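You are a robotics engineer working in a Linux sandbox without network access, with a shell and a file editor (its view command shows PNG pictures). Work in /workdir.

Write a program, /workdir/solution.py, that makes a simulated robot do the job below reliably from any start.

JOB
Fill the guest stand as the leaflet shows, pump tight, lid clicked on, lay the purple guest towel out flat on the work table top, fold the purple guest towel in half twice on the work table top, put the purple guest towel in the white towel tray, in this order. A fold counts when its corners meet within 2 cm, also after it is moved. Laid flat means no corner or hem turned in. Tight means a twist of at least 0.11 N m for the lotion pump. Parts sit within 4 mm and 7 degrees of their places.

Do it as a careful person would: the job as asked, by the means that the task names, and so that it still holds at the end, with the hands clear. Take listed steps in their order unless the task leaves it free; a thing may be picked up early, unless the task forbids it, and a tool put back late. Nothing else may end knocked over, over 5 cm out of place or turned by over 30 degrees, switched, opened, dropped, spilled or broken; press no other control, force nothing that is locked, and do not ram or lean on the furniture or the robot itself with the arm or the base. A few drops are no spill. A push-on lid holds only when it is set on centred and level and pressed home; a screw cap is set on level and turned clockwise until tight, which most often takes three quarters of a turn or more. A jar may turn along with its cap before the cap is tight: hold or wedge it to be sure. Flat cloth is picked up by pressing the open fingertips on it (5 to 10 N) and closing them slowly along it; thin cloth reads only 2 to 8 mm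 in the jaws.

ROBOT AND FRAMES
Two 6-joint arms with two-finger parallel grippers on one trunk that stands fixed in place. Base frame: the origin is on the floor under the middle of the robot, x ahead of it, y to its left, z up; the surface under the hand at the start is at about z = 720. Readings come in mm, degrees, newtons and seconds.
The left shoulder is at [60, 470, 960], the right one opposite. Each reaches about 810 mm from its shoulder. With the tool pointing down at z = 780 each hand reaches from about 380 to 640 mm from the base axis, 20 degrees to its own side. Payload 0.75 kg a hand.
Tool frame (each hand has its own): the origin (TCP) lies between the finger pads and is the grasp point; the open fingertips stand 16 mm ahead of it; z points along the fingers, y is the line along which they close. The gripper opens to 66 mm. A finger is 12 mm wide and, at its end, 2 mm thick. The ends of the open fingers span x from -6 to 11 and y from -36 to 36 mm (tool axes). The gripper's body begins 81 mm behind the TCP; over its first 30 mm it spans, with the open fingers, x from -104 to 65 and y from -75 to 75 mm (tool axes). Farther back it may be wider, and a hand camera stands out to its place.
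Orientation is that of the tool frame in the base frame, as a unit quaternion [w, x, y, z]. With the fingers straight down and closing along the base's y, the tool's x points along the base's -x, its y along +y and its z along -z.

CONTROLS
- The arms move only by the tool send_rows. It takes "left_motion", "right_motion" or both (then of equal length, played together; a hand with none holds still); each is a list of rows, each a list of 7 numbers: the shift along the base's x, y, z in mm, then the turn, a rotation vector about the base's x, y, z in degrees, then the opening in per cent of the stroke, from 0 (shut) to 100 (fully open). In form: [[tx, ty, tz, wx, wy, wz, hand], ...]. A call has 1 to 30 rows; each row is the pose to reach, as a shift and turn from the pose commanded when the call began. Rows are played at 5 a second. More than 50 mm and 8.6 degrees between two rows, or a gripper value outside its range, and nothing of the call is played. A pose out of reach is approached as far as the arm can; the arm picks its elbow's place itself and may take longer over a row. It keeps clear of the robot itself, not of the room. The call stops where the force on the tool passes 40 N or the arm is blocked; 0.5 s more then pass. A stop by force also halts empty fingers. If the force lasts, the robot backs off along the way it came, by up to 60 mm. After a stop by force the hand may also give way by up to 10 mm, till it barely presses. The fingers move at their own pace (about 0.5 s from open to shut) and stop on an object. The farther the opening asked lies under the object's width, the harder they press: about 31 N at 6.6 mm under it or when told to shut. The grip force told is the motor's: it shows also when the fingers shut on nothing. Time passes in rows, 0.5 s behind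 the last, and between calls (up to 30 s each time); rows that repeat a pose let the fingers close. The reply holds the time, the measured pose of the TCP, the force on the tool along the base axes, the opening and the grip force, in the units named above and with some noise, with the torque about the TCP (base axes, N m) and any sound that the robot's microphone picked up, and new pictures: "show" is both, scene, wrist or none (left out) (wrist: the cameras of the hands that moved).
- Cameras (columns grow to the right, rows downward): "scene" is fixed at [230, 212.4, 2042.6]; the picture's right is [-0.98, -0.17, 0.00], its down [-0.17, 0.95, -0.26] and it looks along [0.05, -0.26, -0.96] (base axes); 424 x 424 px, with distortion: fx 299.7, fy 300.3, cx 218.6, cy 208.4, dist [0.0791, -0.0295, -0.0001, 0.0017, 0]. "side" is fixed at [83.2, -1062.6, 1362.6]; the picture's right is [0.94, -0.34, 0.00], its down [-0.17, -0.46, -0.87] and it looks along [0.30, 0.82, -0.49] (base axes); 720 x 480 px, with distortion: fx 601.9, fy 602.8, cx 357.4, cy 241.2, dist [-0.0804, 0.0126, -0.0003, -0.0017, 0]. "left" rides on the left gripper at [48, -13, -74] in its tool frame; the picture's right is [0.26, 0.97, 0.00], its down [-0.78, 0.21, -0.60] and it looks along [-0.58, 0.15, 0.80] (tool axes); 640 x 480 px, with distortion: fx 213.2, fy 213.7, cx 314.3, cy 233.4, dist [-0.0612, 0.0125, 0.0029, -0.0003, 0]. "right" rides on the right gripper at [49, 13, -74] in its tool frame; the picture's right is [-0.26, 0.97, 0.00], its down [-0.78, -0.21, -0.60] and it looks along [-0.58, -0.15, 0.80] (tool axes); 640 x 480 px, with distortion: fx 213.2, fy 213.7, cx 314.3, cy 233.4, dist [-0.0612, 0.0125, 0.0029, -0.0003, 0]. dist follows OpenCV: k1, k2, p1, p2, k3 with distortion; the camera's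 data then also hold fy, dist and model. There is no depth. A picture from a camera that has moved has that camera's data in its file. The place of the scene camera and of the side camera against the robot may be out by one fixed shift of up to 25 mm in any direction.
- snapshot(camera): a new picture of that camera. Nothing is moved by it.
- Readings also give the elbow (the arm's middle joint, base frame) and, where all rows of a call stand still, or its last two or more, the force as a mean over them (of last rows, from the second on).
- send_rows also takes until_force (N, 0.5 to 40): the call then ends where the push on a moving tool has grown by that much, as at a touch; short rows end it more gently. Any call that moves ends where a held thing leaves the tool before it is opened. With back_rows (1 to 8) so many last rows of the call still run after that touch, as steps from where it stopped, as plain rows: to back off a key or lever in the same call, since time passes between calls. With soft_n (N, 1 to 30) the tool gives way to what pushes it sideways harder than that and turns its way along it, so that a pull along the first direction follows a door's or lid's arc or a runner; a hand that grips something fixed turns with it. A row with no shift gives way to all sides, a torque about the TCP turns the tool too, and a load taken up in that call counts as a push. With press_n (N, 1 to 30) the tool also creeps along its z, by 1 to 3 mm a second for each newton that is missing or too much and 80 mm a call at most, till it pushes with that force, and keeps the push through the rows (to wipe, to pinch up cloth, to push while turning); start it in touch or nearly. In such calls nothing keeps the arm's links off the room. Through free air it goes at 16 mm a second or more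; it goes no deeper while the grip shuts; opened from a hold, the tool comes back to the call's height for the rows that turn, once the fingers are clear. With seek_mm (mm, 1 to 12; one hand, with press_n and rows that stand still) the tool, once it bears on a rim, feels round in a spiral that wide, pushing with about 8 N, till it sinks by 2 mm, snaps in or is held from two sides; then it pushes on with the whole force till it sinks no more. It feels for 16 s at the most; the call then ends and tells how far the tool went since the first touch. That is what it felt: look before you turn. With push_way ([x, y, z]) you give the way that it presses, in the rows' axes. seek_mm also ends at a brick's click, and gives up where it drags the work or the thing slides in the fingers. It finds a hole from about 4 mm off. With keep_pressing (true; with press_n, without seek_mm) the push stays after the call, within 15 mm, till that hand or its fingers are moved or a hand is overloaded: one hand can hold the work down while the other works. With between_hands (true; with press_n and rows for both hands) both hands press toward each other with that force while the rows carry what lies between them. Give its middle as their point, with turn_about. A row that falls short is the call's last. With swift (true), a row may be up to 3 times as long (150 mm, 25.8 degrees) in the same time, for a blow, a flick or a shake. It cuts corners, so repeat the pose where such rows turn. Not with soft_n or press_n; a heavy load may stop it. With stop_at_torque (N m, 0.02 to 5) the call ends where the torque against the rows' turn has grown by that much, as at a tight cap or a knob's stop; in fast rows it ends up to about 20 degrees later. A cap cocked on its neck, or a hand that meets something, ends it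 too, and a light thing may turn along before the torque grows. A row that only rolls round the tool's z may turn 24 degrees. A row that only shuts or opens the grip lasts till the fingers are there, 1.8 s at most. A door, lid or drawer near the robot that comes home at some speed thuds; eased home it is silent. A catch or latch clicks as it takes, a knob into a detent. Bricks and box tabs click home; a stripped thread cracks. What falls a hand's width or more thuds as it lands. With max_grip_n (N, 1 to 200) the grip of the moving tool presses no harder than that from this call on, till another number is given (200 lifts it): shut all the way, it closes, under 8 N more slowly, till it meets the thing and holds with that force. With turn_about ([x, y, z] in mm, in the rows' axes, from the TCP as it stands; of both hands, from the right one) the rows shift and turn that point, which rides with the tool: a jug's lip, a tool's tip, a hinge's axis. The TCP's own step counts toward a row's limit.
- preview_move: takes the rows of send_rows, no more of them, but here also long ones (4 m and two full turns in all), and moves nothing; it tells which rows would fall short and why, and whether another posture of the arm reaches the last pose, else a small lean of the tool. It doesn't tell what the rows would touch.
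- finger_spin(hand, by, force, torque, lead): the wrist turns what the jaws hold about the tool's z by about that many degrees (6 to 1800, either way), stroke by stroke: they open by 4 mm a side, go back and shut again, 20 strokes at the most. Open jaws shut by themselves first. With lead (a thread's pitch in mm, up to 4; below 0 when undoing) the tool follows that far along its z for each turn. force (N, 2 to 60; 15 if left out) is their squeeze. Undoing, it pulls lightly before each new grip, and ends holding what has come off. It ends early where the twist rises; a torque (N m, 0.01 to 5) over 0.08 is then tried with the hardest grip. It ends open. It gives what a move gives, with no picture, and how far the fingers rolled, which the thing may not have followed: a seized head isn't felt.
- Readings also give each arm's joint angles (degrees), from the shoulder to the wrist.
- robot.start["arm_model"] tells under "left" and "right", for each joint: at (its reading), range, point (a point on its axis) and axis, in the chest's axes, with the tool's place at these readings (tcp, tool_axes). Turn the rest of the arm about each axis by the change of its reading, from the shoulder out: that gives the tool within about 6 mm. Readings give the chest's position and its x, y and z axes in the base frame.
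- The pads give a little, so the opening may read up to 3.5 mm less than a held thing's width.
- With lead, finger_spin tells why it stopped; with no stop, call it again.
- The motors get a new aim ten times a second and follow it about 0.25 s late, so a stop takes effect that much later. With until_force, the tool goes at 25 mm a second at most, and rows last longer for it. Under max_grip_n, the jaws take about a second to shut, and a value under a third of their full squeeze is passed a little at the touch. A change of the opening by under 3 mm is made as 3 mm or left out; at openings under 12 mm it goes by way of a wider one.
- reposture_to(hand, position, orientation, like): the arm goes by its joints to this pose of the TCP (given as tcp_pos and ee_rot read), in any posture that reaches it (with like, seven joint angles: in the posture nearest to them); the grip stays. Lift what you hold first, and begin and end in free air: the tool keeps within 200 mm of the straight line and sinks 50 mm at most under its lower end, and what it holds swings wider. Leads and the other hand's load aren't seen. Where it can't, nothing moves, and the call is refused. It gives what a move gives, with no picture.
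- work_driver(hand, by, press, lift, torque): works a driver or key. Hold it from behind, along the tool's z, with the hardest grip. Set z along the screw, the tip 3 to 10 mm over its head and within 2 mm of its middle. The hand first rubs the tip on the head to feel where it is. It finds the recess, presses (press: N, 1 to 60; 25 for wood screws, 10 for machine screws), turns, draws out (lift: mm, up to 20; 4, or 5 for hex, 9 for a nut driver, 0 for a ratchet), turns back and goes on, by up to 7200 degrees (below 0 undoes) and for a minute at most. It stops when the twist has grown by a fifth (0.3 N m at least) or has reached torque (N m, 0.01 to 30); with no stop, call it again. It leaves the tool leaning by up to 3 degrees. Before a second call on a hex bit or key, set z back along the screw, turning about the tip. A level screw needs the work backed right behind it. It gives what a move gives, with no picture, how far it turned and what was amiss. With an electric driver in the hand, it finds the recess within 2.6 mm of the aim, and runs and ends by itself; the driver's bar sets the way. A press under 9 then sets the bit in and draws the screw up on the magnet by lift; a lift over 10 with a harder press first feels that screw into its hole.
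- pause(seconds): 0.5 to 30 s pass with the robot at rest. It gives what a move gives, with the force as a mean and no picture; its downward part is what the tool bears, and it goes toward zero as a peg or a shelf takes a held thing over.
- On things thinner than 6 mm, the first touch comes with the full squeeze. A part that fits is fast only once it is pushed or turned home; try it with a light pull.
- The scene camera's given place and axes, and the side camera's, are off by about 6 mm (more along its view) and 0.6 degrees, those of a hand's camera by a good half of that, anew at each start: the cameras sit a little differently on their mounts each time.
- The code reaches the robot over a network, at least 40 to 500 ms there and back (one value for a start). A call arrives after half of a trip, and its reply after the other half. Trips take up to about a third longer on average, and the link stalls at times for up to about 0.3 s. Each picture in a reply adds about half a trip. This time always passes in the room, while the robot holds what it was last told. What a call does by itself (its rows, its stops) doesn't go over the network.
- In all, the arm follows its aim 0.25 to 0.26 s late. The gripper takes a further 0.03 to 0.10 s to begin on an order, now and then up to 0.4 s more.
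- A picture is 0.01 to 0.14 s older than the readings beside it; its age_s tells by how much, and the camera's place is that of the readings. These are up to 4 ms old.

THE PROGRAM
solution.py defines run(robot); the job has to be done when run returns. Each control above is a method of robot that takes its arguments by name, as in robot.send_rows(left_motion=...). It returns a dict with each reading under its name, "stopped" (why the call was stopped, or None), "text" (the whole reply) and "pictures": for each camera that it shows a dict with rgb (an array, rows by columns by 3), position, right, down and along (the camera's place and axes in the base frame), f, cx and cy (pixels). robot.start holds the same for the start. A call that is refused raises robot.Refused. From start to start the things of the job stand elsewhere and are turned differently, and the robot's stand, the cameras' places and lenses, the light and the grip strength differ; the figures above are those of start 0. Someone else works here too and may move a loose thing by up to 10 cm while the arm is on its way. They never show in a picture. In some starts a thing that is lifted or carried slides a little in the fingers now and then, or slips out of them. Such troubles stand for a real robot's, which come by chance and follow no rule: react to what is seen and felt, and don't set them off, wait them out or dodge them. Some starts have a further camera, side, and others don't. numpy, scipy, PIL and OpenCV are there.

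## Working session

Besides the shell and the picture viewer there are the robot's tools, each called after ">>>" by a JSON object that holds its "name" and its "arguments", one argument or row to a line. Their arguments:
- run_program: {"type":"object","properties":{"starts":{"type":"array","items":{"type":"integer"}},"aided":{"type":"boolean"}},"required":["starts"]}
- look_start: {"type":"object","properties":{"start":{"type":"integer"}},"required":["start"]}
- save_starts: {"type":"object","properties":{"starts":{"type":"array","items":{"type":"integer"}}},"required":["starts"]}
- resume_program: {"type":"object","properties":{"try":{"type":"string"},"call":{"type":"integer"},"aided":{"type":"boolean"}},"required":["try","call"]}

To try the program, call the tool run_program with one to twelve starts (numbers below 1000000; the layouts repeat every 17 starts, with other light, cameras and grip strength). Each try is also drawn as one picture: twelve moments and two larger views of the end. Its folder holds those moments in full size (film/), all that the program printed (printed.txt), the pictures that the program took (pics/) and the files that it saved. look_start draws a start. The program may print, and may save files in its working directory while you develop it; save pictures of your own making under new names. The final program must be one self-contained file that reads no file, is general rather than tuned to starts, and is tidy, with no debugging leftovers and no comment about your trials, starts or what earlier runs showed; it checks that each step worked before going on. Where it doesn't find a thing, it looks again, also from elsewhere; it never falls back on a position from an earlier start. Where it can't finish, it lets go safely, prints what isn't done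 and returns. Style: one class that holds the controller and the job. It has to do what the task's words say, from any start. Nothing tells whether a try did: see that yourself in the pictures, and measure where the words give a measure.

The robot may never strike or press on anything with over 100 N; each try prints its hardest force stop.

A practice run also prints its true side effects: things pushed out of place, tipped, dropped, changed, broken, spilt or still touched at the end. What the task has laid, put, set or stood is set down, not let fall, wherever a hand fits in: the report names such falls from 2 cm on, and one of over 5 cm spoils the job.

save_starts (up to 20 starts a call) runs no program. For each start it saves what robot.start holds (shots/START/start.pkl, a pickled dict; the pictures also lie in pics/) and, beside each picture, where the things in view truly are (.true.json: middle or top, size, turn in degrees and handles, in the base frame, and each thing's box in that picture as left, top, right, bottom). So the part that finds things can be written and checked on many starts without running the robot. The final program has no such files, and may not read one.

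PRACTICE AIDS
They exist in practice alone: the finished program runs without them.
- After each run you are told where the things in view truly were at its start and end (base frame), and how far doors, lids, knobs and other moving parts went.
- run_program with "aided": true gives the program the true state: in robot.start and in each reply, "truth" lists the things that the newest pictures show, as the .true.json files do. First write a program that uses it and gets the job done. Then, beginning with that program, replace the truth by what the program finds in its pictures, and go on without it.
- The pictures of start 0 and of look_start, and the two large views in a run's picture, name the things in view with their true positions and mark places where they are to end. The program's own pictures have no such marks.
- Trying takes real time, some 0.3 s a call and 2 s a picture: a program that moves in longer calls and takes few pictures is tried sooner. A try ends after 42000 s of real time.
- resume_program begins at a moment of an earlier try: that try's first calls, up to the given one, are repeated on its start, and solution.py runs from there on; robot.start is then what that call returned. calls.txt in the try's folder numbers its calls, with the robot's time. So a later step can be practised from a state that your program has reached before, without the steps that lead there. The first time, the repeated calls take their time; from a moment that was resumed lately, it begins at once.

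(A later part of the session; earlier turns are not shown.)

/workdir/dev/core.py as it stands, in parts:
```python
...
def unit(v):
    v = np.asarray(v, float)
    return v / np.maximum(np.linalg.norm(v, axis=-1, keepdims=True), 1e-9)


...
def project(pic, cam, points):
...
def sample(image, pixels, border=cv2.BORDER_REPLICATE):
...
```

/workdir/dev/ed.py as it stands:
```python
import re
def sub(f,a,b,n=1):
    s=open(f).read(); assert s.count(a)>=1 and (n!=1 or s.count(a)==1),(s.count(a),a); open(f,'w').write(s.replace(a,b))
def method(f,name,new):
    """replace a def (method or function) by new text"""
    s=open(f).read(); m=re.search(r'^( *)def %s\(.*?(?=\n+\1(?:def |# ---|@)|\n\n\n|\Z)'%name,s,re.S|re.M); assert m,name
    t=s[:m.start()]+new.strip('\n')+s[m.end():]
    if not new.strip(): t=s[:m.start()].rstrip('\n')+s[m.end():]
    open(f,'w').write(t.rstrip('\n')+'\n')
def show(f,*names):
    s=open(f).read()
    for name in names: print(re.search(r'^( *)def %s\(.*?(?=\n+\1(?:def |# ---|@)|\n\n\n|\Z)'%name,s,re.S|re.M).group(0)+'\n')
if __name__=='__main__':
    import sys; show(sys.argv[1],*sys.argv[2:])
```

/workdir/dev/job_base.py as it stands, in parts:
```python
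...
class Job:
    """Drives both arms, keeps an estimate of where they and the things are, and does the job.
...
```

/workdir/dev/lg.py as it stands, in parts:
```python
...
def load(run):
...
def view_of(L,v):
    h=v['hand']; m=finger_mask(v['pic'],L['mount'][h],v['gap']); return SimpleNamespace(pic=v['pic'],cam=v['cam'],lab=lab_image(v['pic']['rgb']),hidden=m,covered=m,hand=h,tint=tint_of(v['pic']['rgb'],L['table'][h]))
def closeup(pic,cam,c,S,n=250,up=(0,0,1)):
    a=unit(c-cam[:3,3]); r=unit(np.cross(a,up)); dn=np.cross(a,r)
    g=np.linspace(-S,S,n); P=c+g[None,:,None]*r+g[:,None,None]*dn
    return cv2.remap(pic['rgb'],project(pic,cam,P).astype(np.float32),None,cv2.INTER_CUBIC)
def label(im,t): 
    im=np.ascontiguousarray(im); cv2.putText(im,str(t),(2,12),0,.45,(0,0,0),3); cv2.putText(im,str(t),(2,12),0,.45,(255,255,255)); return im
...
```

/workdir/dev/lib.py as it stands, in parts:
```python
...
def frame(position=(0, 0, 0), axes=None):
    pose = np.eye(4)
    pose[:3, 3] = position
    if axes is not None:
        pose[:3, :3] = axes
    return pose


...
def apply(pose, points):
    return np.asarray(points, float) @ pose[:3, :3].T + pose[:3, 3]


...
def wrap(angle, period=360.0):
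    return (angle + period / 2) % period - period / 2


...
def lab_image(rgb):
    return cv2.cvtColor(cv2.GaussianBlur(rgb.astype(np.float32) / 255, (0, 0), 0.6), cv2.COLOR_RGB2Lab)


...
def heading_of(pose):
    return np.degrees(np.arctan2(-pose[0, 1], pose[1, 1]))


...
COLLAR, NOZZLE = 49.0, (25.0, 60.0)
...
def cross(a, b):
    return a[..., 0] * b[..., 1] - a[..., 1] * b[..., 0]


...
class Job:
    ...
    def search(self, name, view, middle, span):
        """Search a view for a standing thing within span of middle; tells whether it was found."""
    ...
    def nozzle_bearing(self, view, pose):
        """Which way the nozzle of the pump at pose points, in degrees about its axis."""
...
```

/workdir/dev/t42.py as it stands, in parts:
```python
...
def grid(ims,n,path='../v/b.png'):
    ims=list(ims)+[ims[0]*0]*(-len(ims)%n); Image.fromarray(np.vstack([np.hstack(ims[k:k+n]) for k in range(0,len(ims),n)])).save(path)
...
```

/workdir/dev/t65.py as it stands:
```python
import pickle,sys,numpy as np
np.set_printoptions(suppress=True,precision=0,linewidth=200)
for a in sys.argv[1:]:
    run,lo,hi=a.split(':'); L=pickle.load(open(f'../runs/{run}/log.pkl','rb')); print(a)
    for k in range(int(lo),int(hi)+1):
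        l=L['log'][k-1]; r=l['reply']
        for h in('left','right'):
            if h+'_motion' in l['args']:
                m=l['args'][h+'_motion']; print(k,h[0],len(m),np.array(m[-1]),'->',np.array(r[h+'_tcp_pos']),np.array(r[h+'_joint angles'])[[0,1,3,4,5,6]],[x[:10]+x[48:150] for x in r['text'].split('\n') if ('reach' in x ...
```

```bash
cd /workdir/dev; sed -n 1,75p things.py; cat shapes.py | sed -n 1,84p
```

```text
# ---------------------------------------------------------------- the round things

DARKER, LIGHTER, ANY = (-1, 0, 0), (1, 0, 0), (0, 0, 0)

# grip: (width, height of the fingertips); solids: (radius, foot, top); rings: (radius, height, side that shows, change of Lab outward);
# skin: change of Lab across the silhouette; tint: redness, blueness and their spreads, found at spots: (radius, height).
THINGS = {
    'mug': SimpleNamespace(
        grip=(51.0, 52.0), solids=[(25.5, 0, 75)], skin=(0, 0.9, -0.4), tint=(-0.78, 0.28, 0.2, 0.2), spots=[(24, 75), (18, 75)],
        rings=[(25.9, 75, 'all', (-0.6, 0.8, 0)), (22.6, 75, 'all', LIGHTER), (25.5, 0, 'near', (0, 0.9, -0.4))]),
    'flask': SimpleNamespace(
        grip=(42.0, 36.0), solids=[(21, 0, 56.3), (9.5, 64, 76)], skin=(0, -0.7, 0.7), tint=(0.09, 0.64, 0.14, 0.24), spots=[(17, 60), (12, 64), (7, 76)],
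        rings=[(4.75, 76, 'all', LIGHTER), (9.5, 76, 'all', ANY), (21, 56.3, 'far', ANY), (21, 56.3, 'near', DARKER),
               (20.8, 0, 'near', (0, -0.7, 0.7))]),
    'pot': SimpleNamespace(
        grip=(46.0, 21.0), solids=[(23, 0, 40)], skin=DARKER, tint=(-0.22, 0.39, 0.15, 0.16), spots=[(22, 40), (7, 34)],
        rings=[(23, 40, 'all', DARKER), (19.9, 40, 'all', LIGHTER), (23, 0, 'near', DARKER)]),
    'dish': SimpleNamespace(
        grip=(58.0, 15.0), solids=[(29, 14, 28), (21.7, 0, 14)], skin=DARKER, tint=(-0.16, 0.33, 0.14, 0.16), spots=[(27, 28), (18, 22), (8, 22)],
        rings=[(29, 28, 'far', DARKER), (25.5, 28, 'all', LIGHTER), (28.7, 14, 'near', DARKER)]),
    'soap': SimpleNamespace(
        grip=(43.0, 10.0), solids=[(21.5, 2, 20)], skin=(-0.5, -0.85, 0), tint=(0.08, 0.37, 0.22, 0.16), spots=[(17, 22), (8, 22)],
        rings=[(21.5, 20, 'far', (-0.5, -0.85, 0)), (21.5, 2, 'near', (-0.5, -0.85, 0))]),
    'lid': SimpleNamespace(
        grip=(13.0, 14.5), solids=[(26, 0, 12), (6.5, 12, 24)], skin=(-0.7, 0, -0.7), tint=(-0.04, 0.04, 0.14, 0.16), spots=[(22, 12), (14, 12)],
        rings=[(26, 12, 'far', (-0.7, 0, -0.7)), (26, 0, 'near', (-0.7, 0, -0.7)), (6.5, 24, 'near', DARKER)]),
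    'pump': SimpleNamespace(
        grip=(26.6, 38.0), solids=[(13.3, 33, 47.5), (8.5, 55, 65)], skin=(0, 0, -1), tint=(0.07, -0.36, 0.18, 0.32), spots=[(5, 65), (11, 47.5)],
        rings=[(13.3, 47.5, 'far', (0, 0, -1)), (12.6, 33, 'near', (0, 0, -1)), (8.5, 65, 'all', ANY)]),
    'brush': SimpleNamespace(grip=(12.0, 55.0), solids=[(6, 0, 155)], tint=(-0.08, -0.36, 0.14, 0.24)),
}
TUBE = SimpleNamespace(solids=[(2.7, 0, 12)], skin=DARKER, rings=[(2.7, 0, 'near', DARKER)] * 2)
PUMP_FOOT = 2.0      # the tip of the pump's tube stands this far over the tray's floor
PUMP_LOOSE = 39.0    # and this far over the flask's foot before it is screwed down
TWIST = 0.16         # N m at which the pump is taken to be tight
COLLAR, NOZZLE = 49.0, (25.0, 60.0)
FIXTURES = {'socket': [(9.5, 24, 50)], 'holder': [(9, 0, 45)], 'brush': [(7, 0, 125), (14, 125, 155)]}
BULK = {name: (max(s[0] for s in thing.solids), max(s[2] for s in thing.solids)) for name, thing in THINGS.items()}
BULK.update(pump=(14, 65), brush=(10, 155))


def blocked(points, eye, cylinders):
    """Which points are hidden from eye by upright cylinders (x, y, radius, foot, top)."""
    way, hidden = eye - points, np.zeros(len(points), bool)
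    rise = np.where(np.abs(way[:, 2]) < 1e-6, 1e-6, way[:, 2])
    for x, y, radius, foot, top in cylinders:
        low, high = np.sort([(foot + 0.5 - points[:, 2]) / rise, (top - 0.5 - points[:, 2]) / rise], axis=0).clip(0, 1)
        out = points[:, :2] - [x, y]
        nearest = np.clip(-(out * way[:, :2]).sum(1) / (way[:, :2] ** 2).sum(1).clip(1e-6), low, high)
        hidden |= (high > low) & (np.linalg.norm(out + nearest[:, None] * way[:, :2], axis=1) < radius - 0.5)
    return hidden


def round_outline(thing, eye):
    """Chords of a round thing's edges that show from eye, in its own frame, and their contrasts."""
    parts = []
    for radius, height, side, contrast in thing.rings:
        chords = ring((0, 0, height), radius, int(12 + 1.5 * radius))
        near = ((eye - chords[:, 0])[:, :2] * chords[:, 0, :2]).sum(1) > 0
        parts.append((chords[{'all': near | ~near, 'near': near, 'far': ~near}[side]], contrast))
    distance, bearing = np.hypot(*eye[:2]), np.arctan2(eye[1], eye[0])
    for radius, foot, top in thing.solids:
        if distance > radius + 3:
            for sign, ends in ((-1, (top, foot)), (1, (foot, top))):
                a = bearing + sign * np.arccos(radius / distance)
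                line = [np.array([radius * np.cos(a), radius * np.sin(a), z]) for z in ends]
                parts.append((stroke(*line, int(2 + (top - foot) * distance / np.linalg.norm(eye) / 3)), thing.skin))
    chords = np.concatenate([c for c, _ in parts])
    contrast = np.concatenate([np.tile(k, (len(c), 1)) for c, k in parts]).astype(float)
    shown = ~blocked(chords[:, 0], eye, [(0, 0, *solid) for solid in thing.solids])
    return chords[shown], contrast[shown]




# ---------------------------------------------------------------- colours

def tint_of(rgb, table):
    """Per pixel: redness, blueness and lightness as logarithms, each against the table's colour."""
    logs = np.log((cv2.GaussianBlur(rgb.astype(np.float32), (0, 0), 0.8) + 8) / (np.float32(table) + 8))
    return np.dstack([logs[..., 0] - logs[..., 1], logs[..., 2] - logs[..., 1], logs.mean(2)])


def table_colour(pic, cam, hidden):
    """The colour of the bare table in a picture, or None if little of it shows."""
    x, y = np.meshgrid(np.arange(260, 780, 8.0), np.arange(-560, 420, 8.0))
    pixels = project(pic, cam, np.stack([x, y, TABLE + 0 * x], -1)).reshape(-1, 2)
    colours = sample(pic['rgb'], pixels)[sample(1 - hidden, pixels, cv2.BORDER_CONSTANT) > 0].astype(float)
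    red, green, blue = colours.T
    colours = colours[(red > 1.05 * green) & (green > 1.12 * blue) & (green > 70) & (red < 1.5 * green)]
    return np.median(colours, axis=0) if len(colours) > 40 else None


# ---------------------------------------------------------------- the stand and the trays

STAND_TOP, WELL_DEPTH, TRAY_FLOOR = 24.0, 14.0, 5.0
WELLS = {'dish': (-33.7, 42.0, 22.3), 'flask': (30.5, 70.1, 21.6), 'mug': (28.5, -3.0, 26.0), 'pot': (-32.0, -52.0, 23.6)}
PLACES = {'mug': ('mug', 0), 'flask': ('flask', 0), 'pump': ('flask', 33), 'pot': ('pot', 0), 'dish': ('dish', 0),
          'lid': ('pot', 32), 'soap': ('dish', 19)}       # the well, and how far over its floor the thing's foot belongs
SOCKET, SOCKET_DEPTH = np.array([36.1, -74.0, 50.0]), 38.0
BOARDS = {'stand': (66.0, 105.0, STAND_TOP), 'blue tray': (87.5, 112.5, 11.0), 'white tray': (117.5, 112.5, 30.0)}


def board_pose(place):
    return frame([place[0], place[1], TABLE], turn([0, 0, place[2]]))


def board_outline(name, eye, empty=()):
    """Chords of a board's edges that show from eye, in its own frame, and their contrasts."""
    a, b, z = BOARDS[name]
    corners = np.array([(a, -b, z), (a, b, z), (-a, b, z), (-a, -b, z)])
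    parts = []
    for start, end in zip(corners, np.roll(corners, -1, 0)):
        way = unit(end - start)
        facing = (eye - start) @ np.cross(way, [0, 0, 1])
        if name == 'stand':
            if facing < 0 or facing > 25:
                parts.append((stroke(start, end, 32), (1 if facing < 0 else -1, 0, 0)))
        elif name == 'blue tray':
            parts.append((stroke(start + 14 * way, end - 14 * way, 32), (0, 0.3, 1)))
        elif facing < 0:
            parts.append((stroke(start + 14 * way, end - 14 * way, 32), (-0.3, 0, 1)))
        else:
            parts.append((stroke(start + 14 * way, end - 14 * way, 32) - [0, 0, z - 1], (-0.3, 0, 1)))
    if name == 'stand':
        parts += [(ring((x, y, z), r, 32), (1, 0, 0)) for well, (x, y, r) in WELLS.items() if well in empty]
        parts += [(ring(SOCKET, 6.7, 16), (1, 0, 0))] * ('socket' in empty)
    return np.concatenate([c for c, _ in parts]), np.concatenate([np.tile(k, (len(c), 1)) for c, k in parts]).astype(float)


def board_likeness(name, tint):
    red, blue, light = np.moveaxis(tint, -1, 0)
    if name == 'stand':
        return (light < -0.4) & (red > -0.12) & (blue < 0.55)
    if name == 'blue tray':
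        return (red < -0.35) & (blue > 0.5)
    return (light > -0.15) & (blue > 0.22) & (red < -0.06) & (red > -0.4) & (blue < 0.75)


def board_guesses(name, view, count=3):
    """The likeliest places of a board in a view, from its colour."""
    a, b, z = BOARDS[name]
    cell = 5.0
    x, y = np.meshgrid(np.arange(100, 850, cell), np.arange(-700, 600, cell), indexing='ij')
    pixels = project(view.pic, view.cam, np.stack([x, y, TABLE + z + 0 * x], -1))
    votes = np.where(board_likeness(name, view.tint), 1, -0.6).astype(np.float32) * (1 - view.hidden)
    votes = sample(votes, pixels, cv2.BORDER_CONSTANT)
    u, v = np.meshgrid(*[np.arange(-40, 41) * cell] * 2, indexing='ij')
    found = []
    for yaw in range(-45, 45, 6) if name == 'white tray' else range(-24, 25, 6):
        c, s = np.cos(np.radians(yaw)), np.sin(np.radians(yaw))
        out = np.maximum(np.abs(c * u + s * v) - a, np.abs(c * v - s * u) - b)
        kernel = np.where(out < 0, 1.0, np.where(out < 25, -1.0, 0)).astype(np.float32)
        score = cv2.filter2D(votes, -1, kernel, borderType=cv2.BORDER_CONSTANT)
        best = np.unravel_index(score.argmax(), score.shape)
        found.append((score[best], x[best], y[best], yaw))
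    return [np.array(f[1:], float) for f in sorted(found, reverse=True)[:count]]
```

```bash
cd /workdir/dev; cat sp.py | head -30; python sp.py 052 | cut -c1-900
```

```text
import sys,re,glob
# screw summary: per stroke: forces, felt torques, pump-flask relative turn
for d in sorted(glob.glob('../runs/%s_*'%sys.argv[1])):
    t=open(d+'/log.txt').read()
    if '== screw' not in t: continue
    t=t[t.index('== screw'):]; t=t[:t.index('== turn the noz')] if '== turn the noz' in t else t; out=[]; last=None
    for l in t.split('\n'):
        m=re.search(r'TRUE pump \[.* (\d+)\.\] tilt (\d+) yaw (\S+) TRUE flask .* yaw (\S+)',l)
        if m:
            c=(float(m[3]),float(m[4]))
            if last and c!=last: out.append('=>pump %.0f flask %.0f z%s |'%((last[0]-c[0]+10)%360-10,(last[1]-c[1]+10)%360-10,m[1]))
            last=c
        m=re.search(r'turn .*, (\S+)\] (\S+) (\w+)',l)
        if m: out.append('%.0fN/%.0f%s'%(float(m[1]),100*float(m[2]),'S' if m[3]=='True' else ''))
    print(d.split('_')[-1],' '.join(out)[:520])
start17 8N/5 10N/5 10N/3 13N/7 13N/7 9N/1 8N/6 =>pump 317 flask 2 z44 | 19N/6 17N/15 20N/25 20N/34 21N/31 =>pump 203 flask 86 z43 |
start19 9N/4 9N/2 8N/5 9N/1 12N/9 11N/7 10N/4 =>pump 317 flask 4 z46 | 17N/1 17N/4 16N/-0 16N/2 16N/-1 =>pump 216 flask 2 z44 | 17N/-2 16N/6 19N/12 22N/29 =>pump 152 flask 29 z43 | 4N/-4S 4N/-6S 3N/-6S =>pump 10 flask 10 z43 |
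start21 6N/4 7N/12 8N/10 8N/10 12N/8 10N/2 9N/2 =>pump 318 flask 3 z45 | 18N/0 19N/8 20N/7 19N/10 19N/9 =>pump 221 flask 2 z43 | 20N/19 21N/27 20N/26 =>pump 126 flask 89 z43 |
start22 9N/7 10N/6 11N/8 12N/10 =>pump 190 flask 0 z47 | 17N/1 18N/5 18N/6 18N/2 19N/7 19N/5 20N/-0 =>pump 312 flask 4 z45 | 18N/5 19N/4 21N/-5 20N/4 18N/14 =>pump 214 flask 6 z43 | 5N/-8S 4N/-5S 3N/-5S =>pump 31 flask 17 z43 | 3N/-6S 4N/-4S 4N/-7S =>pump 26 flask 26 z43 |
start23 10N/9 10N/10 10N/7 12N/0 12N/4 13N/-2 12N/1 =>pump 316 flask 3 z45 | 19N/0 21N/5 20N/6 20N/0 19N/-3 =>pump 229 flask 8 z43 | 20N/10 18N/19 23N/25 3N/1S 22N/-1 12N/4 18N/7 =>pump 86 flask 47 z43 | =>pump 3 flask -1 z41 |
start27 7N/3 7N/-0 7N/7 12N/6 6N/6 10N/4 9N/7 =>pump 317 flask 4 z45 | 17N/5 20N/3 20N/8 18N/18 17N/21 =>pump 205 flask 17 z43 | 3N/-6S 4N/-10S 5N/-10S =>pump 22 flask 23 z43 |
start29 9N/-1 9N/3 8N/0 10N/3 12N/6 12N/6 11N/2 =>pump 317 flask 2 z44 | 18N/-1 18N/2 18N/11 18N/11 18N/17 =>pump 218 flask 55 z43 | 2N/-12S 2N/-7S 2N/-5S 4N/-5S 19N/17 =>pump 82 flask 80 z43 |
start30 7N/1 7N/6 8N/3 10N/3 9N/0 9N/-4 9N/0 =>pump 316 flask 5 z46 | 18N/7 18N/6 21N/4 20N/4 18N/10 =>pump 222 flask 2 z44 | 18N/10 15N/8 5N/-7S 4N/-2S 5N/-12S =>pump 188 flask 45 z43 |
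start32 8N/-0 10N/6 11N/6 8N/6 9N/6 10N/9 7N/2 =>pump 317 flask 6 z45 | 18N/5 18N/5 18N/4 20N/4 19N/-1 =>pump 224 flask 0 z43 | 4N/-9S 4N/-9S 4N/-13S =>pump 62 flask 32 z43 |
start33 8N/-1 6N/-3 7N/-0 10N/1 9N/2 9N/0 10N/-3 =>pump 317 flask 3 z44 | 18N/-0 22N/6 20N/5 19N/10 20N/17 =>pump 204 flask 31 z43 | 2N/-3S 3N/-9S 2N/0S =>pump 5 flask 6 z43 |
```

```bash
cd /workdir/dev; cat > t71.py <<'E'
# collect views with the pump on the flask
from lg import *
import sys,re
out=[]
for d in sorted(glob.glob('/workdir/runs/052_*')):
    run=d.split('/')[-1]; txt=open(d+'/log.txt').read()
    a=int(re.search(r'== screw the pump tight \((\d+)',txt).group(1)); m=re.search(r'== take the lid off the stand \((\d+)',txt); b=int(m.group(1)) if m else (123 if '23' in run else 135)
    a0=int(re.search(r'== set the pump on the flask \((\d+)',txt).group(1))
    L=load(run)
    for v in L['views']:
        if (a<=v['call']<=b or a0<v['call']<=a0+2) and v['load'] is None and v['hand']=='right':
            t=v['truth']['lotion pump']; st=v['stands'].get('pump')
            if st is None: continue
            foot=apply(v['boards'][st[0]],st[1])
            out.append(dict(run=run,call=v['call'],view=view_of(L,v),foot=foot,yaw=t['yaw'],heading=heading_of(v['pose']),pose=v['pose'],gap=v['gap']))
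    del L
for o in out: o['view'].lab=None; o['view'].tint=o['view'].tint.astype(np.float16)
pickle.dump(out,open('/workdir/v/noz.pkl','wb')); print(len(out))
E
python t71.py; cat > t72.py <<'E'
from lg import *
from t42 import grid
D=pickle.load(open('/workdir/v/noz.pkl','rb')); ims=[]; errs=[]
for o in D:
    v=o['view']; v.lab=lab_image(v.pic['rgb'])
    b=Job.nozzle_bearing(None,v,frame(o['foot'])); e=wrap(b-(o['yaw']-90)); errs.append(e)
    if abs(e)>12 or len(errs)%25==0: ims.append(label(closeup(v.pic,v.cam,o['foot']+[0,0,58],40,170),'%s:%d e%d rel%d'%(o['run'][-2:],o['call'],e,wrap(o['yaw']-90-o['heading']))))
print(np.round(errs).astype(int).tolist()); print(len(ims)); grid(ims[:36],6)
E
cat t42.py | head -12; python t72.py
```

```text
157
from lg import *
import sys
def grid(ims,n,path='../v/b.png'):
    ims=list(ims)+[ims[0]*0]*(-len(ims)%n); Image.fromarray(np.vstack([np.hstack(ims[k:k+n]) for k in range(0,len(ims),n)])).save(path)
if __name__=='__main__':
    L=load('019_start4'); ims=[label(v['pic']['rgb'],v['call']) for v in L['views'][-5:-3]]
    L=load('019_start10'); V=[v for v in L['views'] if v['load']=='brush']; print(len(V))
    ims+=[label(v['pic']['rgb'],v['call']) for v in V[:4]+V[-1:]+L['views'][-4:-2]]
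    grid([cv2.resize(i,None,fx=.8,fy=.8,interpolation=cv2.INTER_AREA) for i in ims],3)
[1, -2, -5, 0, -3, 177, 2, -1, 2, -1, -4, -2, 1, -8, -9, -6, 114, 0, -3, -6, -4, -7, 107, 3, 111, 111, -9, -4, -4, -175, -6, -9, -3, 4, 8, -1, 5, 2, -175, 10, 4, 4, -137, -143, -140, -44, -44, 148, 1, 1, 4, -89, -6, 7, 148, 5, -4, -4, -7, -4, -4, -9, -6, -3, -113, 1, -2, -6, 0, -3, -3, -8, 2, 2, -4, 3, 0, 126, 7, -2, -2, 3, 6, -3, -1, -1, 122, 3, 3, 0, 82, -5, -3, 1, -5, 3, 0, 3, -1, -4, 2, 57, 123, 123, 132, -123, -129, 168, -39, -45, 0, 0, 2, -4, 9, 0, 117, 6, -3, -3, 89, 80, 80, -1, 4, 2, -1, 7, 7, 121, 12, 3, 0, 119, 128, 128, 131, -131, 67, -41, -12, -3, 6, 0, 4, 1, 15, 9, 123, 0, 0, 9, 5, 5, 5, 2, 5]
47
```

View /workdir/v/b.png

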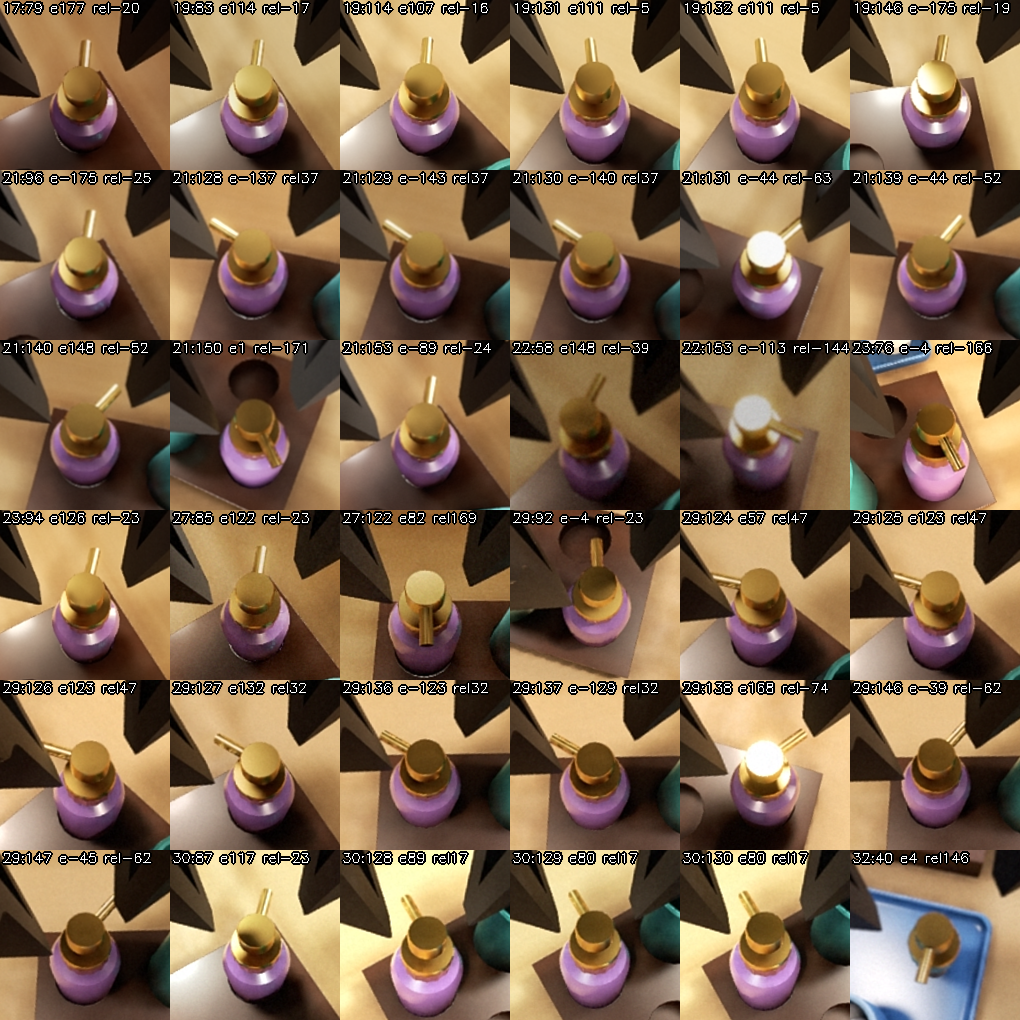

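```bash
cd /workdir/dev; python ed.py core.py lab_image sample project wrap | head -50; cat > t73.py <<'E'
from lg import *
from t42 import grid
D=pickle.load(open('/workdir/v/noz.pkl','rb'))
def nozzle(view,foot,w):
    angles = np.arange(-180, 180, 2.0)
    out = np.c_[np.cos(np.radians(angles)), np.sin(np.radians(angles)), 0 * angles][:, None]
    axis = foot + [0, 0, NOZZLE[1]] + np.arange(w[0], w[1], 1.5)[:, None] * out
    across = unit(np.cross(out, axis - view.cam[:3, 3]))
    pixels = project(view.pic, view.cam, np.array([axis + s * across for s in (-w[2], -w[3], 0, w[3], w[2])]))
    lab = sample(view.lab, pixels); hid=sample(view.hidden,pixels).max(0)
    edges = np.minimum(*[np.linalg.norm((lab[1:4] - lab[k])*[w[5],1,1], axis=-1).mean(0) for k in (0, 4)])
    gold = np.clip((lab[1:4, ..., 2].mean(0)-w[6])/10,0,1)
    s=(edges**w[4]*gold*(1-hid)).mean(1)
    k=np.argmax(s); far=np.abs(wrap(angles-angles[k]))>25
    return angles[k], s[far].max()/s[k]
for o in D: o['view'].lab=lab_image(o['view'].pic['rgb'])
print(np.percentile(D[0]['view'].lab,[1,50,99],axis=(0,1)))
for w in [(13,24,5,1.5,.5,1,0),(13,24,5,1.5,.5,.5,0),(13,24,5,1.5,.5,.3,0),(15,25,5,1.5,.5,.5,0),(15,25,4.5,1.5,.5,.5,0),(15,25,5,1.5,1,.5,0),(15,25,5,1.5,.5,.5,5),(17,25,5,1.5,.5,.5,5),(17,25,5,1.5,.5,.5,10)]:
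    R=np.array([nozzle(o['view'],o['foot'],w) for o in D]); e=wrap(R[:,0]-[o['yaw']-90 for o in D])
    print(w,(abs(e)>15).sum(),e[abs(e)<15].mean().round(1),e[abs(e)<15].std().round(1),np.percentile(R[:,1],[50,90,97]).round(2),[(o['run'][-2:],o['call']) for o,x in zip(D,e) if abs(x)>15][:8])
E
python t73.py
```

```text
def lab_image(rgb):
    return cv2.cvtColor(cv2.GaussianBlur(rgb.astype(np.float32) / 255, (0, 0), 0.6), cv2.COLOR_RGB2Lab)

def sample(image, pixels, border=cv2.BORDER_REPLICATE):
    grid = np.asarray(pixels, np.float32)
    flat = grid.reshape(-1, 2)
    padded = np.zeros((-(-len(flat) // 512) * 512, 2), np.float32)
    padded[:len(flat)] = flat
    out = cv2.remap(image, padded.reshape(-1, 512, 2), None, cv2.INTER_LINEAR, borderMode=border)
    return out.reshape((-1,) + image.shape[2:])[:len(flat)].reshape(grid.shape[:-1] + image.shape[2:])

def project(pic, cam, points):
    q = (np.asarray(points, float) - cam[:3, 3]) @ cam[:3, :3]
    depth = np.maximum(q[..., 2], 1e-3)
    x, y = np.clip(q[..., 0] / depth, -4, 4), np.clip(q[..., 1] / depth, -4, 4)
    k1, k2, p1, p2, k3 = pic.get('dist', np.zeros(5))
    r2 = np.minimum(x * x + y * y, 4.0)
    g = 1 + r2 * (k1 + r2 * (k2 + r2 * k3))
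    u = x * g + 2 * p1 * x * y + p2 * (r2 + 2 * x * x)
    v = y * g + p1 * (r2 + 2 * y * y) + 2 * p2 * x * y
    return np.stack([pic['cx'] + pic['f'] * u, pic['cy'] + pic.get('fy', pic['f']) * v], -1)

def wrap(angle, period=360.0):
    return (angle + period / 2) % period - period / 2

[[  0.49  -3.03 -24.5 ]
 [ 39.06   4.66   7.3 ]
 [ 85.08  19.39  39.41]]
(13, 24, 5, 1.5, 0.5, 1, 0) 34 -0.4 4.6 [0.6  0.89 0.98] [('19', 83), ('19', 130), ('19', 131), ('19', 132), ('19', 146), ('21', 128), ('21', 129), ('21', 130)]
(13, 24, 5, 1.5, 0.5, 0.5, 0) 32 -0.4 4.9 [0.55 0.9  0.97] [('19', 83), ('19', 130), ('19', 131), ('19', 132), ('19', 146), ('21', 128), ('21', 129), ('21', 130)]
(13, 24, 5, 1.5, 0.5, 0.3, 0) 30 -0.6 4.8 [0.54 0.88 0.97] [('19', 83), ('19', 130), ('19', 146), ('21', 128), ('21', 129), ('21', 130), ('21', 131), ('21', 139)]
(15, 25, 5, 1.5, 0.5, 0.5, 0) 34 -0.6 4.6 [0.56 0.9  0.97] [('19', 83), ('19', 130), ('19', 131), ('19', 132), ('19', 146), ('21', 128), ('21', 129), ('21', 130)]
(15, 25, 4.5, 1.5, 0.5, 0.5, 0) 33 -0.5 4.7 [0.55 0.91 0.95] [('19', 83), ('19', 130), ('19', 131), ('19', 132), ('21', 128), ('21', 129), ('21', 130), ('21', 131)]
(15, 25, 5, 1.5, 1, 0.5, 0) 40 -0.7 4.7 [0.37 0.84 0.93] [('17', 79), ('19', 83), ('19', 114), ('19', 130), ('19', 131), ('19', 132), ('19', 146), ('21', 128)]
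(15, 25, 5, 1.5, 0.5, 0.5, 5) 28 -0.6 4.6 [0.56 0.92 0.98] [('19', 130), ('21', 128), ('21', 129), ('21', 130), ('21', 131), ('21', 139), ('21', 140), ('22', 58)]
(17, 25, 5, 1.5, 0.5, 0.5, 5) 39 -0.4 4.5 [0.54 0.9  0.97] [('19', 83), ('19', 114), ('19', 130), ('19', 131), ('19', 132), ('19', 146), ('21', 128), ('21', 129)]
(17, 25, 5, 1.5, 0.5, 0.5, 10) 34 -0.3 4.3 [0.52 0.91 0.97] [('19', 83), ('19', 130), ('19', 131), ('19', 132), ('21', 128), ('21', 129), ('21', 130), ('21', 131)]
```

```bash
cd /workdir/dev; cat > t73.py <<'E'
from lg import *
from t42 import grid
D=pickle.load(open('/workdir/v/noz.pkl','rb'))
def nozzle(view,foot,w):
    angles = np.arange(-180, 180, 2.0)
    out = np.c_[np.cos(np.radians(angles)), np.sin(np.radians(angles)), 0 * angles][:, None]
    axis = foot + [0, 0, NOZZLE[1]] + np.arange(w[0], w[1]) [:, None] * out
    across = unit(np.cross(out, axis - view.cam[:3, 3]))
    pixels = project(view.pic, view.cam, np.array([axis + s * across for s in np.arange(-4.5,5,1.0)]))
    lab = sample(view.lab, pixels); hid=sample(view.hidden,pixels)
    a,b=(np.linalg.norm(np.gradient(lab,axis=k),axis=-1) for k in (0,2))
    e=((a-w[2]*b)/(a+b+w[3])*(1-hid)).mean(2)
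    gold=np.clip((lab[3:7,...,2].mean(0)-w[4])/10,0,1).mean(1)
    s=[np.minimum(e[:4].max(0),e[6:].max(0)),e[1:9].mean(0),(e[:4].max(0)+e[6:].max(0))/2][w[5]]+w[6]*gold
    k=np.argmax(s); far=np.abs(wrap(angles-angles[k]))>25
    return angles[k], s[k]-s[far].max()
for o in D: o['view'].lab=lab_image(o['view'].pic['rgb'])
import itertools
res=[]
for w in itertools.product((10,13),(25,),(1,2),(2,6),(5,),(0,1,2),(0,.3,.7)):
    R=np.array([nozzle(o['view'],o['foot'],w) for o in D]); e=wrap(R[:,0]-[o['yaw']-90 for o in D])
    res.append(((abs(e)>15).sum(),w,e[abs(e)<15].mean().round(1),e[abs(e)<15].std().round(1),np.percentile(R[:,1],[3,10,50]).round(2).tolist(),[(o['run'][-2:],o['call'],int(x)) for o,x in zip(D,e) if abs(x)>15][:8]))
for r in sorted(res)[:6]: print(r)
E
python t73.py
```

```text
(np.int64(2), (10, 25, 1, 6, 5, 0, 0.3), np.float64(-0.5), np.float64(4.7), [0.05, 0.15, 0.32], [('29', 137, -136), ('29', 146, -40)])
(np.int64(3), (10, 25, 1, 6, 5, 0, 0), np.float64(-0.8), np.float64(4.5), [0.07, 0.15, 0.29], [('22', 58, -95), ('29', 137, -136), ('29', 146, -40)])
(np.int64(3), (10, 25, 1, 6, 5, 0, 0.7), np.float64(-0.5), np.float64(4.6), [0.05, 0.13, 0.32], [('29', 137, -136), ('29', 146, -40), ('30', 84, 123)])
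(np.int64(3), (10, 25, 1, 6, 5, 2, 0.3), np.float64(-0.3), np.float64(4.0), [0.04, 0.14, 0.3], [('29', 146, -48), ('29', 147, -52), ('30', 84, 121)])
(np.int64(3), (10, 25, 2, 6, 5, 0, 0), np.float64(-0.8), np.float64(4.1), [0.04, 0.11, 0.26], [('22', 130, 151), ('29', 146, -40), ('30', 84, 121)])
(np.int64(3), (10, 25, 2, 6, 5, 0, 0.3), np.float64(-0.7), np.float64(4.1), [0.05, 0.1, 0.31], [('22', 130, 151), ('29', 146, -40), ('30', 84, 121)])
```

```bash
cd /workdir/dev
awk '/== stand the pot/{f=1} f' ../runs/052_start27/log.txt | sed 's/the commanded pose is now the measured one//; s/stopped in row//; s/(the readings are from after the stop)//' | cut -c1-150 | head -50; python t65.py 052_start27:212:232 | cut -c1-160
```

```text
== stand the pot in its well (186) 451.6
    load 1 0.72 [ 8.5 -0.2 34.5] [-0.1  0.5]
    load 1 0.74 [ 8.3 -0.4 34.6] [ 0.1 -0.1]
    load 1 0.73 [ 8.3 -0.3 34.6] [-0.   0.1]
    load 1 0.76 [ 8.4 -0.4 34.6] [-0.1 -0. ]
  aligned 3 [-0.1 -0.   0.8]
  lowered -3.7334895242961466 [-0.6  0.3  2.3] [0.2, 0.4, -2.3]
  seated [ 1.1  0.4 -0.2] [-7.2, 1.6, 4.0]
check pot [ 1.1 -0.1  0.1] 0.79 TRUE pot [-31. -52.  10.] tilt 0 yaw -41.0
== stand the dish in its well (201) 488.4
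    load 1 0.86 [ 2.4 -0.1 29.5] [-0.5  0.1]
    load 1 0.82 [ 2.3 -0.2 29.6] [-0.5 -0.1]
    load 1 0.83 [ 2.3 -0.3 29.7] [-0.2  0.2]
    load 1 0.83 [ 2.3 -0.2 29.7] [-0.1  0.2]
    load 1 0.82 [ 2.3 -0.2 29.6] [-0.   0.2]
    load 1 0.82 [ 2.3 -0.2 29.7] [ 0.2 -0.2]
  aligned 5 [-0.3  0.2  0.2]
    load 23 0.83 [-2.9 -0.1 28.2] [  0.  -15.4]
  lowered 2.822607526492675 [3.3 0.1 8.8] [-6.5, -0.7, -0.2]
  seated [-2.8 -0.5  6.1] [-7.7, -0.5, 7.6]
    load 1 0.65 [-3.3  0.3 27.7] [ 0.4 -3.7]
    load 1 0.65 [-3.9  0.1 26.4] [-0.4 -1.3]
    load 1 0.77 [-4.5  0.1 26.1] [-0.1 -1. ]
    load 1 0.87 [-4.8 -0.3 26.6] [-0.7  1.3]
    load 1 0.83 [-5.1 -0.2 26.3] [-0.5  1.2]
NOTE the dish has tipped in the fingers 224
    load 1 0.78 [-5.3 -0.1 26. ] [1.  2.1]
    load 1 0.96 [ 5.5  0.1 31. ] [0.1 0.1]
    load 1 0.82 [ 5.4 -0.  31.2] [-0.1 -0.1]
    load 1 0.8 [ 5.4 -0.  31.3] [0.  0.1]
    load 1 0.8 [ 5.3 -0.  31.3] [0.  0.1]
    load 1 0.8 [ 5.4 -0.  31.3] [-0.1  0.3]
    load 1 0.79 [ 5.3 -0.  31.3] [ 0.1 -0.1]
  aligned 5 [ 0.8 -0.1 -0.5]
    load 1 0.82 [ 7.   0.1 31. ] [-0.   3.5]
  lowered 7.546435427211463 [ 2.5  2.3 13.5] [1.8, 0.0, 6.2]
    load 1 0.75 [ 7.2  0.2 30.7] [0.2 3.6]
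    load 1 0.79 [ 7.2  0.3 30.7] [0.3 0.3]
    load 1 0.88 [ 7.2  0.2 30.6] [-0.4  0.1]
  aligned 2 [ 0.   0.  -1.6]
    load 1 0.85 [ 7.2  0.1 30.8] [-0.3  0.9]
  lowered -0.4103529370408978 [-0.3 -1.2  5.6] [2.1, 1.4, -1.7]
  seated [ 1.  -1.4 -0.7] [-1.6, 0.3, 5.4]
check dish [ 0.7 -1.3  0. ] 0.92 TRUE dish [-34.  41.  10.] tilt 0 yaw -167.0
== click the lid on (260) 617.9
NOTE the lid could not be picked up 277
NOTE the lid could not be picked up 293
  STOP 305  5 (right hand): the force on the tool changed by as much as was asked; the commanded pose now lies on the row's line, as far along as the 
NOTE the lid could not be picked up 315
NOTE given up the lid could not be picked up
052_start27:212:232
212 r 3 [ 1.  2. -1.  0.  0. -0. 70.] -> [ 552. -355.  780.] [12. 45. 75.  3. 62. 15.] 
213 r 3 [ 1.  1.  0.  0. -0. -0. 70.] -> [ 552. -354.  780.] [12. 45. 75.  3. 62. 15.] 
214 r 2 [ 1.  0.  0.  0. -0. -0. 70.] -> [ 553. -354.  782.] [12. 45. 75.  3. 62. 15.] 
215 r 2 [ 1.  0.  0. -0. -0.  0. 70.] -> [ 554. -353.  782.] [12. 45. 75.  3. 62. 15.] 
216 r 7 [  3.   0. -12.   2.  -8.  -0.  70.] -> [ 556. -354.  770.] [12. 42. 84.  3. 48. 15.] 
217 r 6 [-5. -1. -2. -0.  0. -0. 70.] -> [ 552. -356.  768.] [12. 41. 86.  4. 47. 15.] 
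218 r 5 [ 1.  1. -2. -2.  9.  0. 70.] -> [ 553. -354.  768.] [12. 47. 75.  3. 61. 15.] 
219 r 6 [ -4.  -2. -10.   0.  15.   1.  70.] -> [ 554. -353.  767.] [11. 57. 55.  6. 84. 13.] 
220 r 5 [-2. -0. 25.  0. -2.  0. 70.] -> [ 550. -355.  784.] [11. 54. 58.  6. 83. 13.] 
221 r 4 [-3. -1. -5. -1.  4.  0. 70.] -> [ 546. -356.  779.] [11. 57. 54.  6. 89. 13.] 
222 r 5 [-3. -0. -5.  0.  2. -0. 70.] -> [ 545. -357.  778.] [11. 59. 51.  6. 92. 13.] 
223 r 5 [-4.  1. -3. -0.  2.  0. 70.] -> [ 542. -357.  774.] [11. 61. 48.  6. 95. 14.] 
224 r 5 [-2.  0. -2.  0.  1.  0. 70.] -> [ 540. -358.  774.] [10. 62. 47.  6. 96. 13.] 
225 r 6 [-12.  -4.  12.  -1.   2.  -0.  70.] -> [ 525. -361.  779.] [11. 60. 51.  6. 97. 13.] 
226 r 17 [-80.   2. -27.   0.   0. -59.  70.] -> [ 443. -359.  757.] [  4.  39. 100.  30.  59.  47.] 
227 r 5 [ 4.  1.  1. -0. -1. -0. 70.] -> [ 449. -358.  756.] [ 4. 39. 99. 30. 58. 47.] 
228 r 7 [ -4.  -2. -11.  -0.   0.  -1.  70.] -> [ 453. -359.  756.] [  4.  38. 100.  31.  56.  47.] 
229 r 2 [20.  5.  6.  2. -2.  1. 70.] -> [ 463. -356.  756.] [ 4. 40. 97. 31. 58. 46.] 
230 r 5 [  0.   0.   0.   0.   0.   0. 100.] -> [ 465. -355.  755.] [ 4. 40. 97. 31. 58. 45.] 
231 r 6 [  9.   2.  31.   1.  -0.   2. 100.] -> [ 472. -353.  779.] [ 4. 39. 94. 30. 63. 46.] 
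232 r 15 [  3.  10.  25. -15. -27.  71. 100.] -> [ 479. -342.  805.] [17. 30. 97.  0. 53.  2.] 
```

```bash
cd /workdir/dev; cat t48.py; python - <<'E'
from lg import *
from t42 import grid
L=load('052_start27'); V=[v for v in L['views'] if 218<=v['call']<=240]
print([v['call'] for v in V])
for v in V:
    if v['call'] in (224,226,231): print(v['call'],v['boards']['blue tray'][:2,3].round(),v['boards']['stand'][:2,3].round(),{k:apply(v['boards'][b],p).round().tolist() for k,(b,p) in v['stands'].items() if k in('lid','soap','dish','holder')})
grid([label(cv2.resize(v['pic']['rgb'],None,fx=.62,fy=.62,interpolation=cv2.INTER_AREA),v['call']) for v in V if v['call'] in (218,224,226,231,232,233,234,235)][:6],3)
E
```

```text
from t42 import *
import os
L=load(sys.argv[1]); cams=sys.argv[2].split(','); sel=[int(a) for a in sys.argv[3].split(',')] if len(sys.argv)>3 and sys.argv[3]!='all' else None; sc=float(sys.argv[4]) if len(sys.argv)>4 else .6; n=int(sys.argv[5]) if len(sys.argv)>5 else 4
ims=[]
for k,l in enumerate(L['log']):
    for c,p in l['reply']['pictures'].items():
        if c in cams and (sel is None or k+1 in sel):
            if c in('side','scene'): im=cv2.resize(closeup(p,camera_pose(p),np.array(eval(os.environ.get("C","400,-70,860."))),float(os.environ.get("S",300)),640),None,fx=sc,fy=sc,interpolation=cv2.INTER_AREA)
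            else: im=cv2.resize(p['rgb'],None,fx=sc,fy=sc,interpolation=cv2.INTER_AREA)
            ims.append(label(im,f'{k+1} {c}'))
h=max(i.shape[0] for i in ims); ims=[np.pad(i,((0,h-i.shape[0]),(0,0),(0,0))) for i in ims]
print(len(ims)); grid(ims,n)
[218, 220, 221, 222, 223, 224, 226, 232, 233]
224 [ 378. -393.] [ 583. -396.] {'lid': [431.0, -428.0, 730.0], 'soap': [360.0, -318.0, 725.0], 'dish': [425.0, -318.0, 725.0], 'holder': [422.0, -473.0, 725.0]}
226 [ 378. -393.] [ 583. -395.] {'lid': [431.0, -428.0, 730.0], 'soap': [360.0, -318.0, 725.0], 'dish': [425.0, -318.0, 725.0], 'holder': [423.0, -473.0, 725.0]}
```

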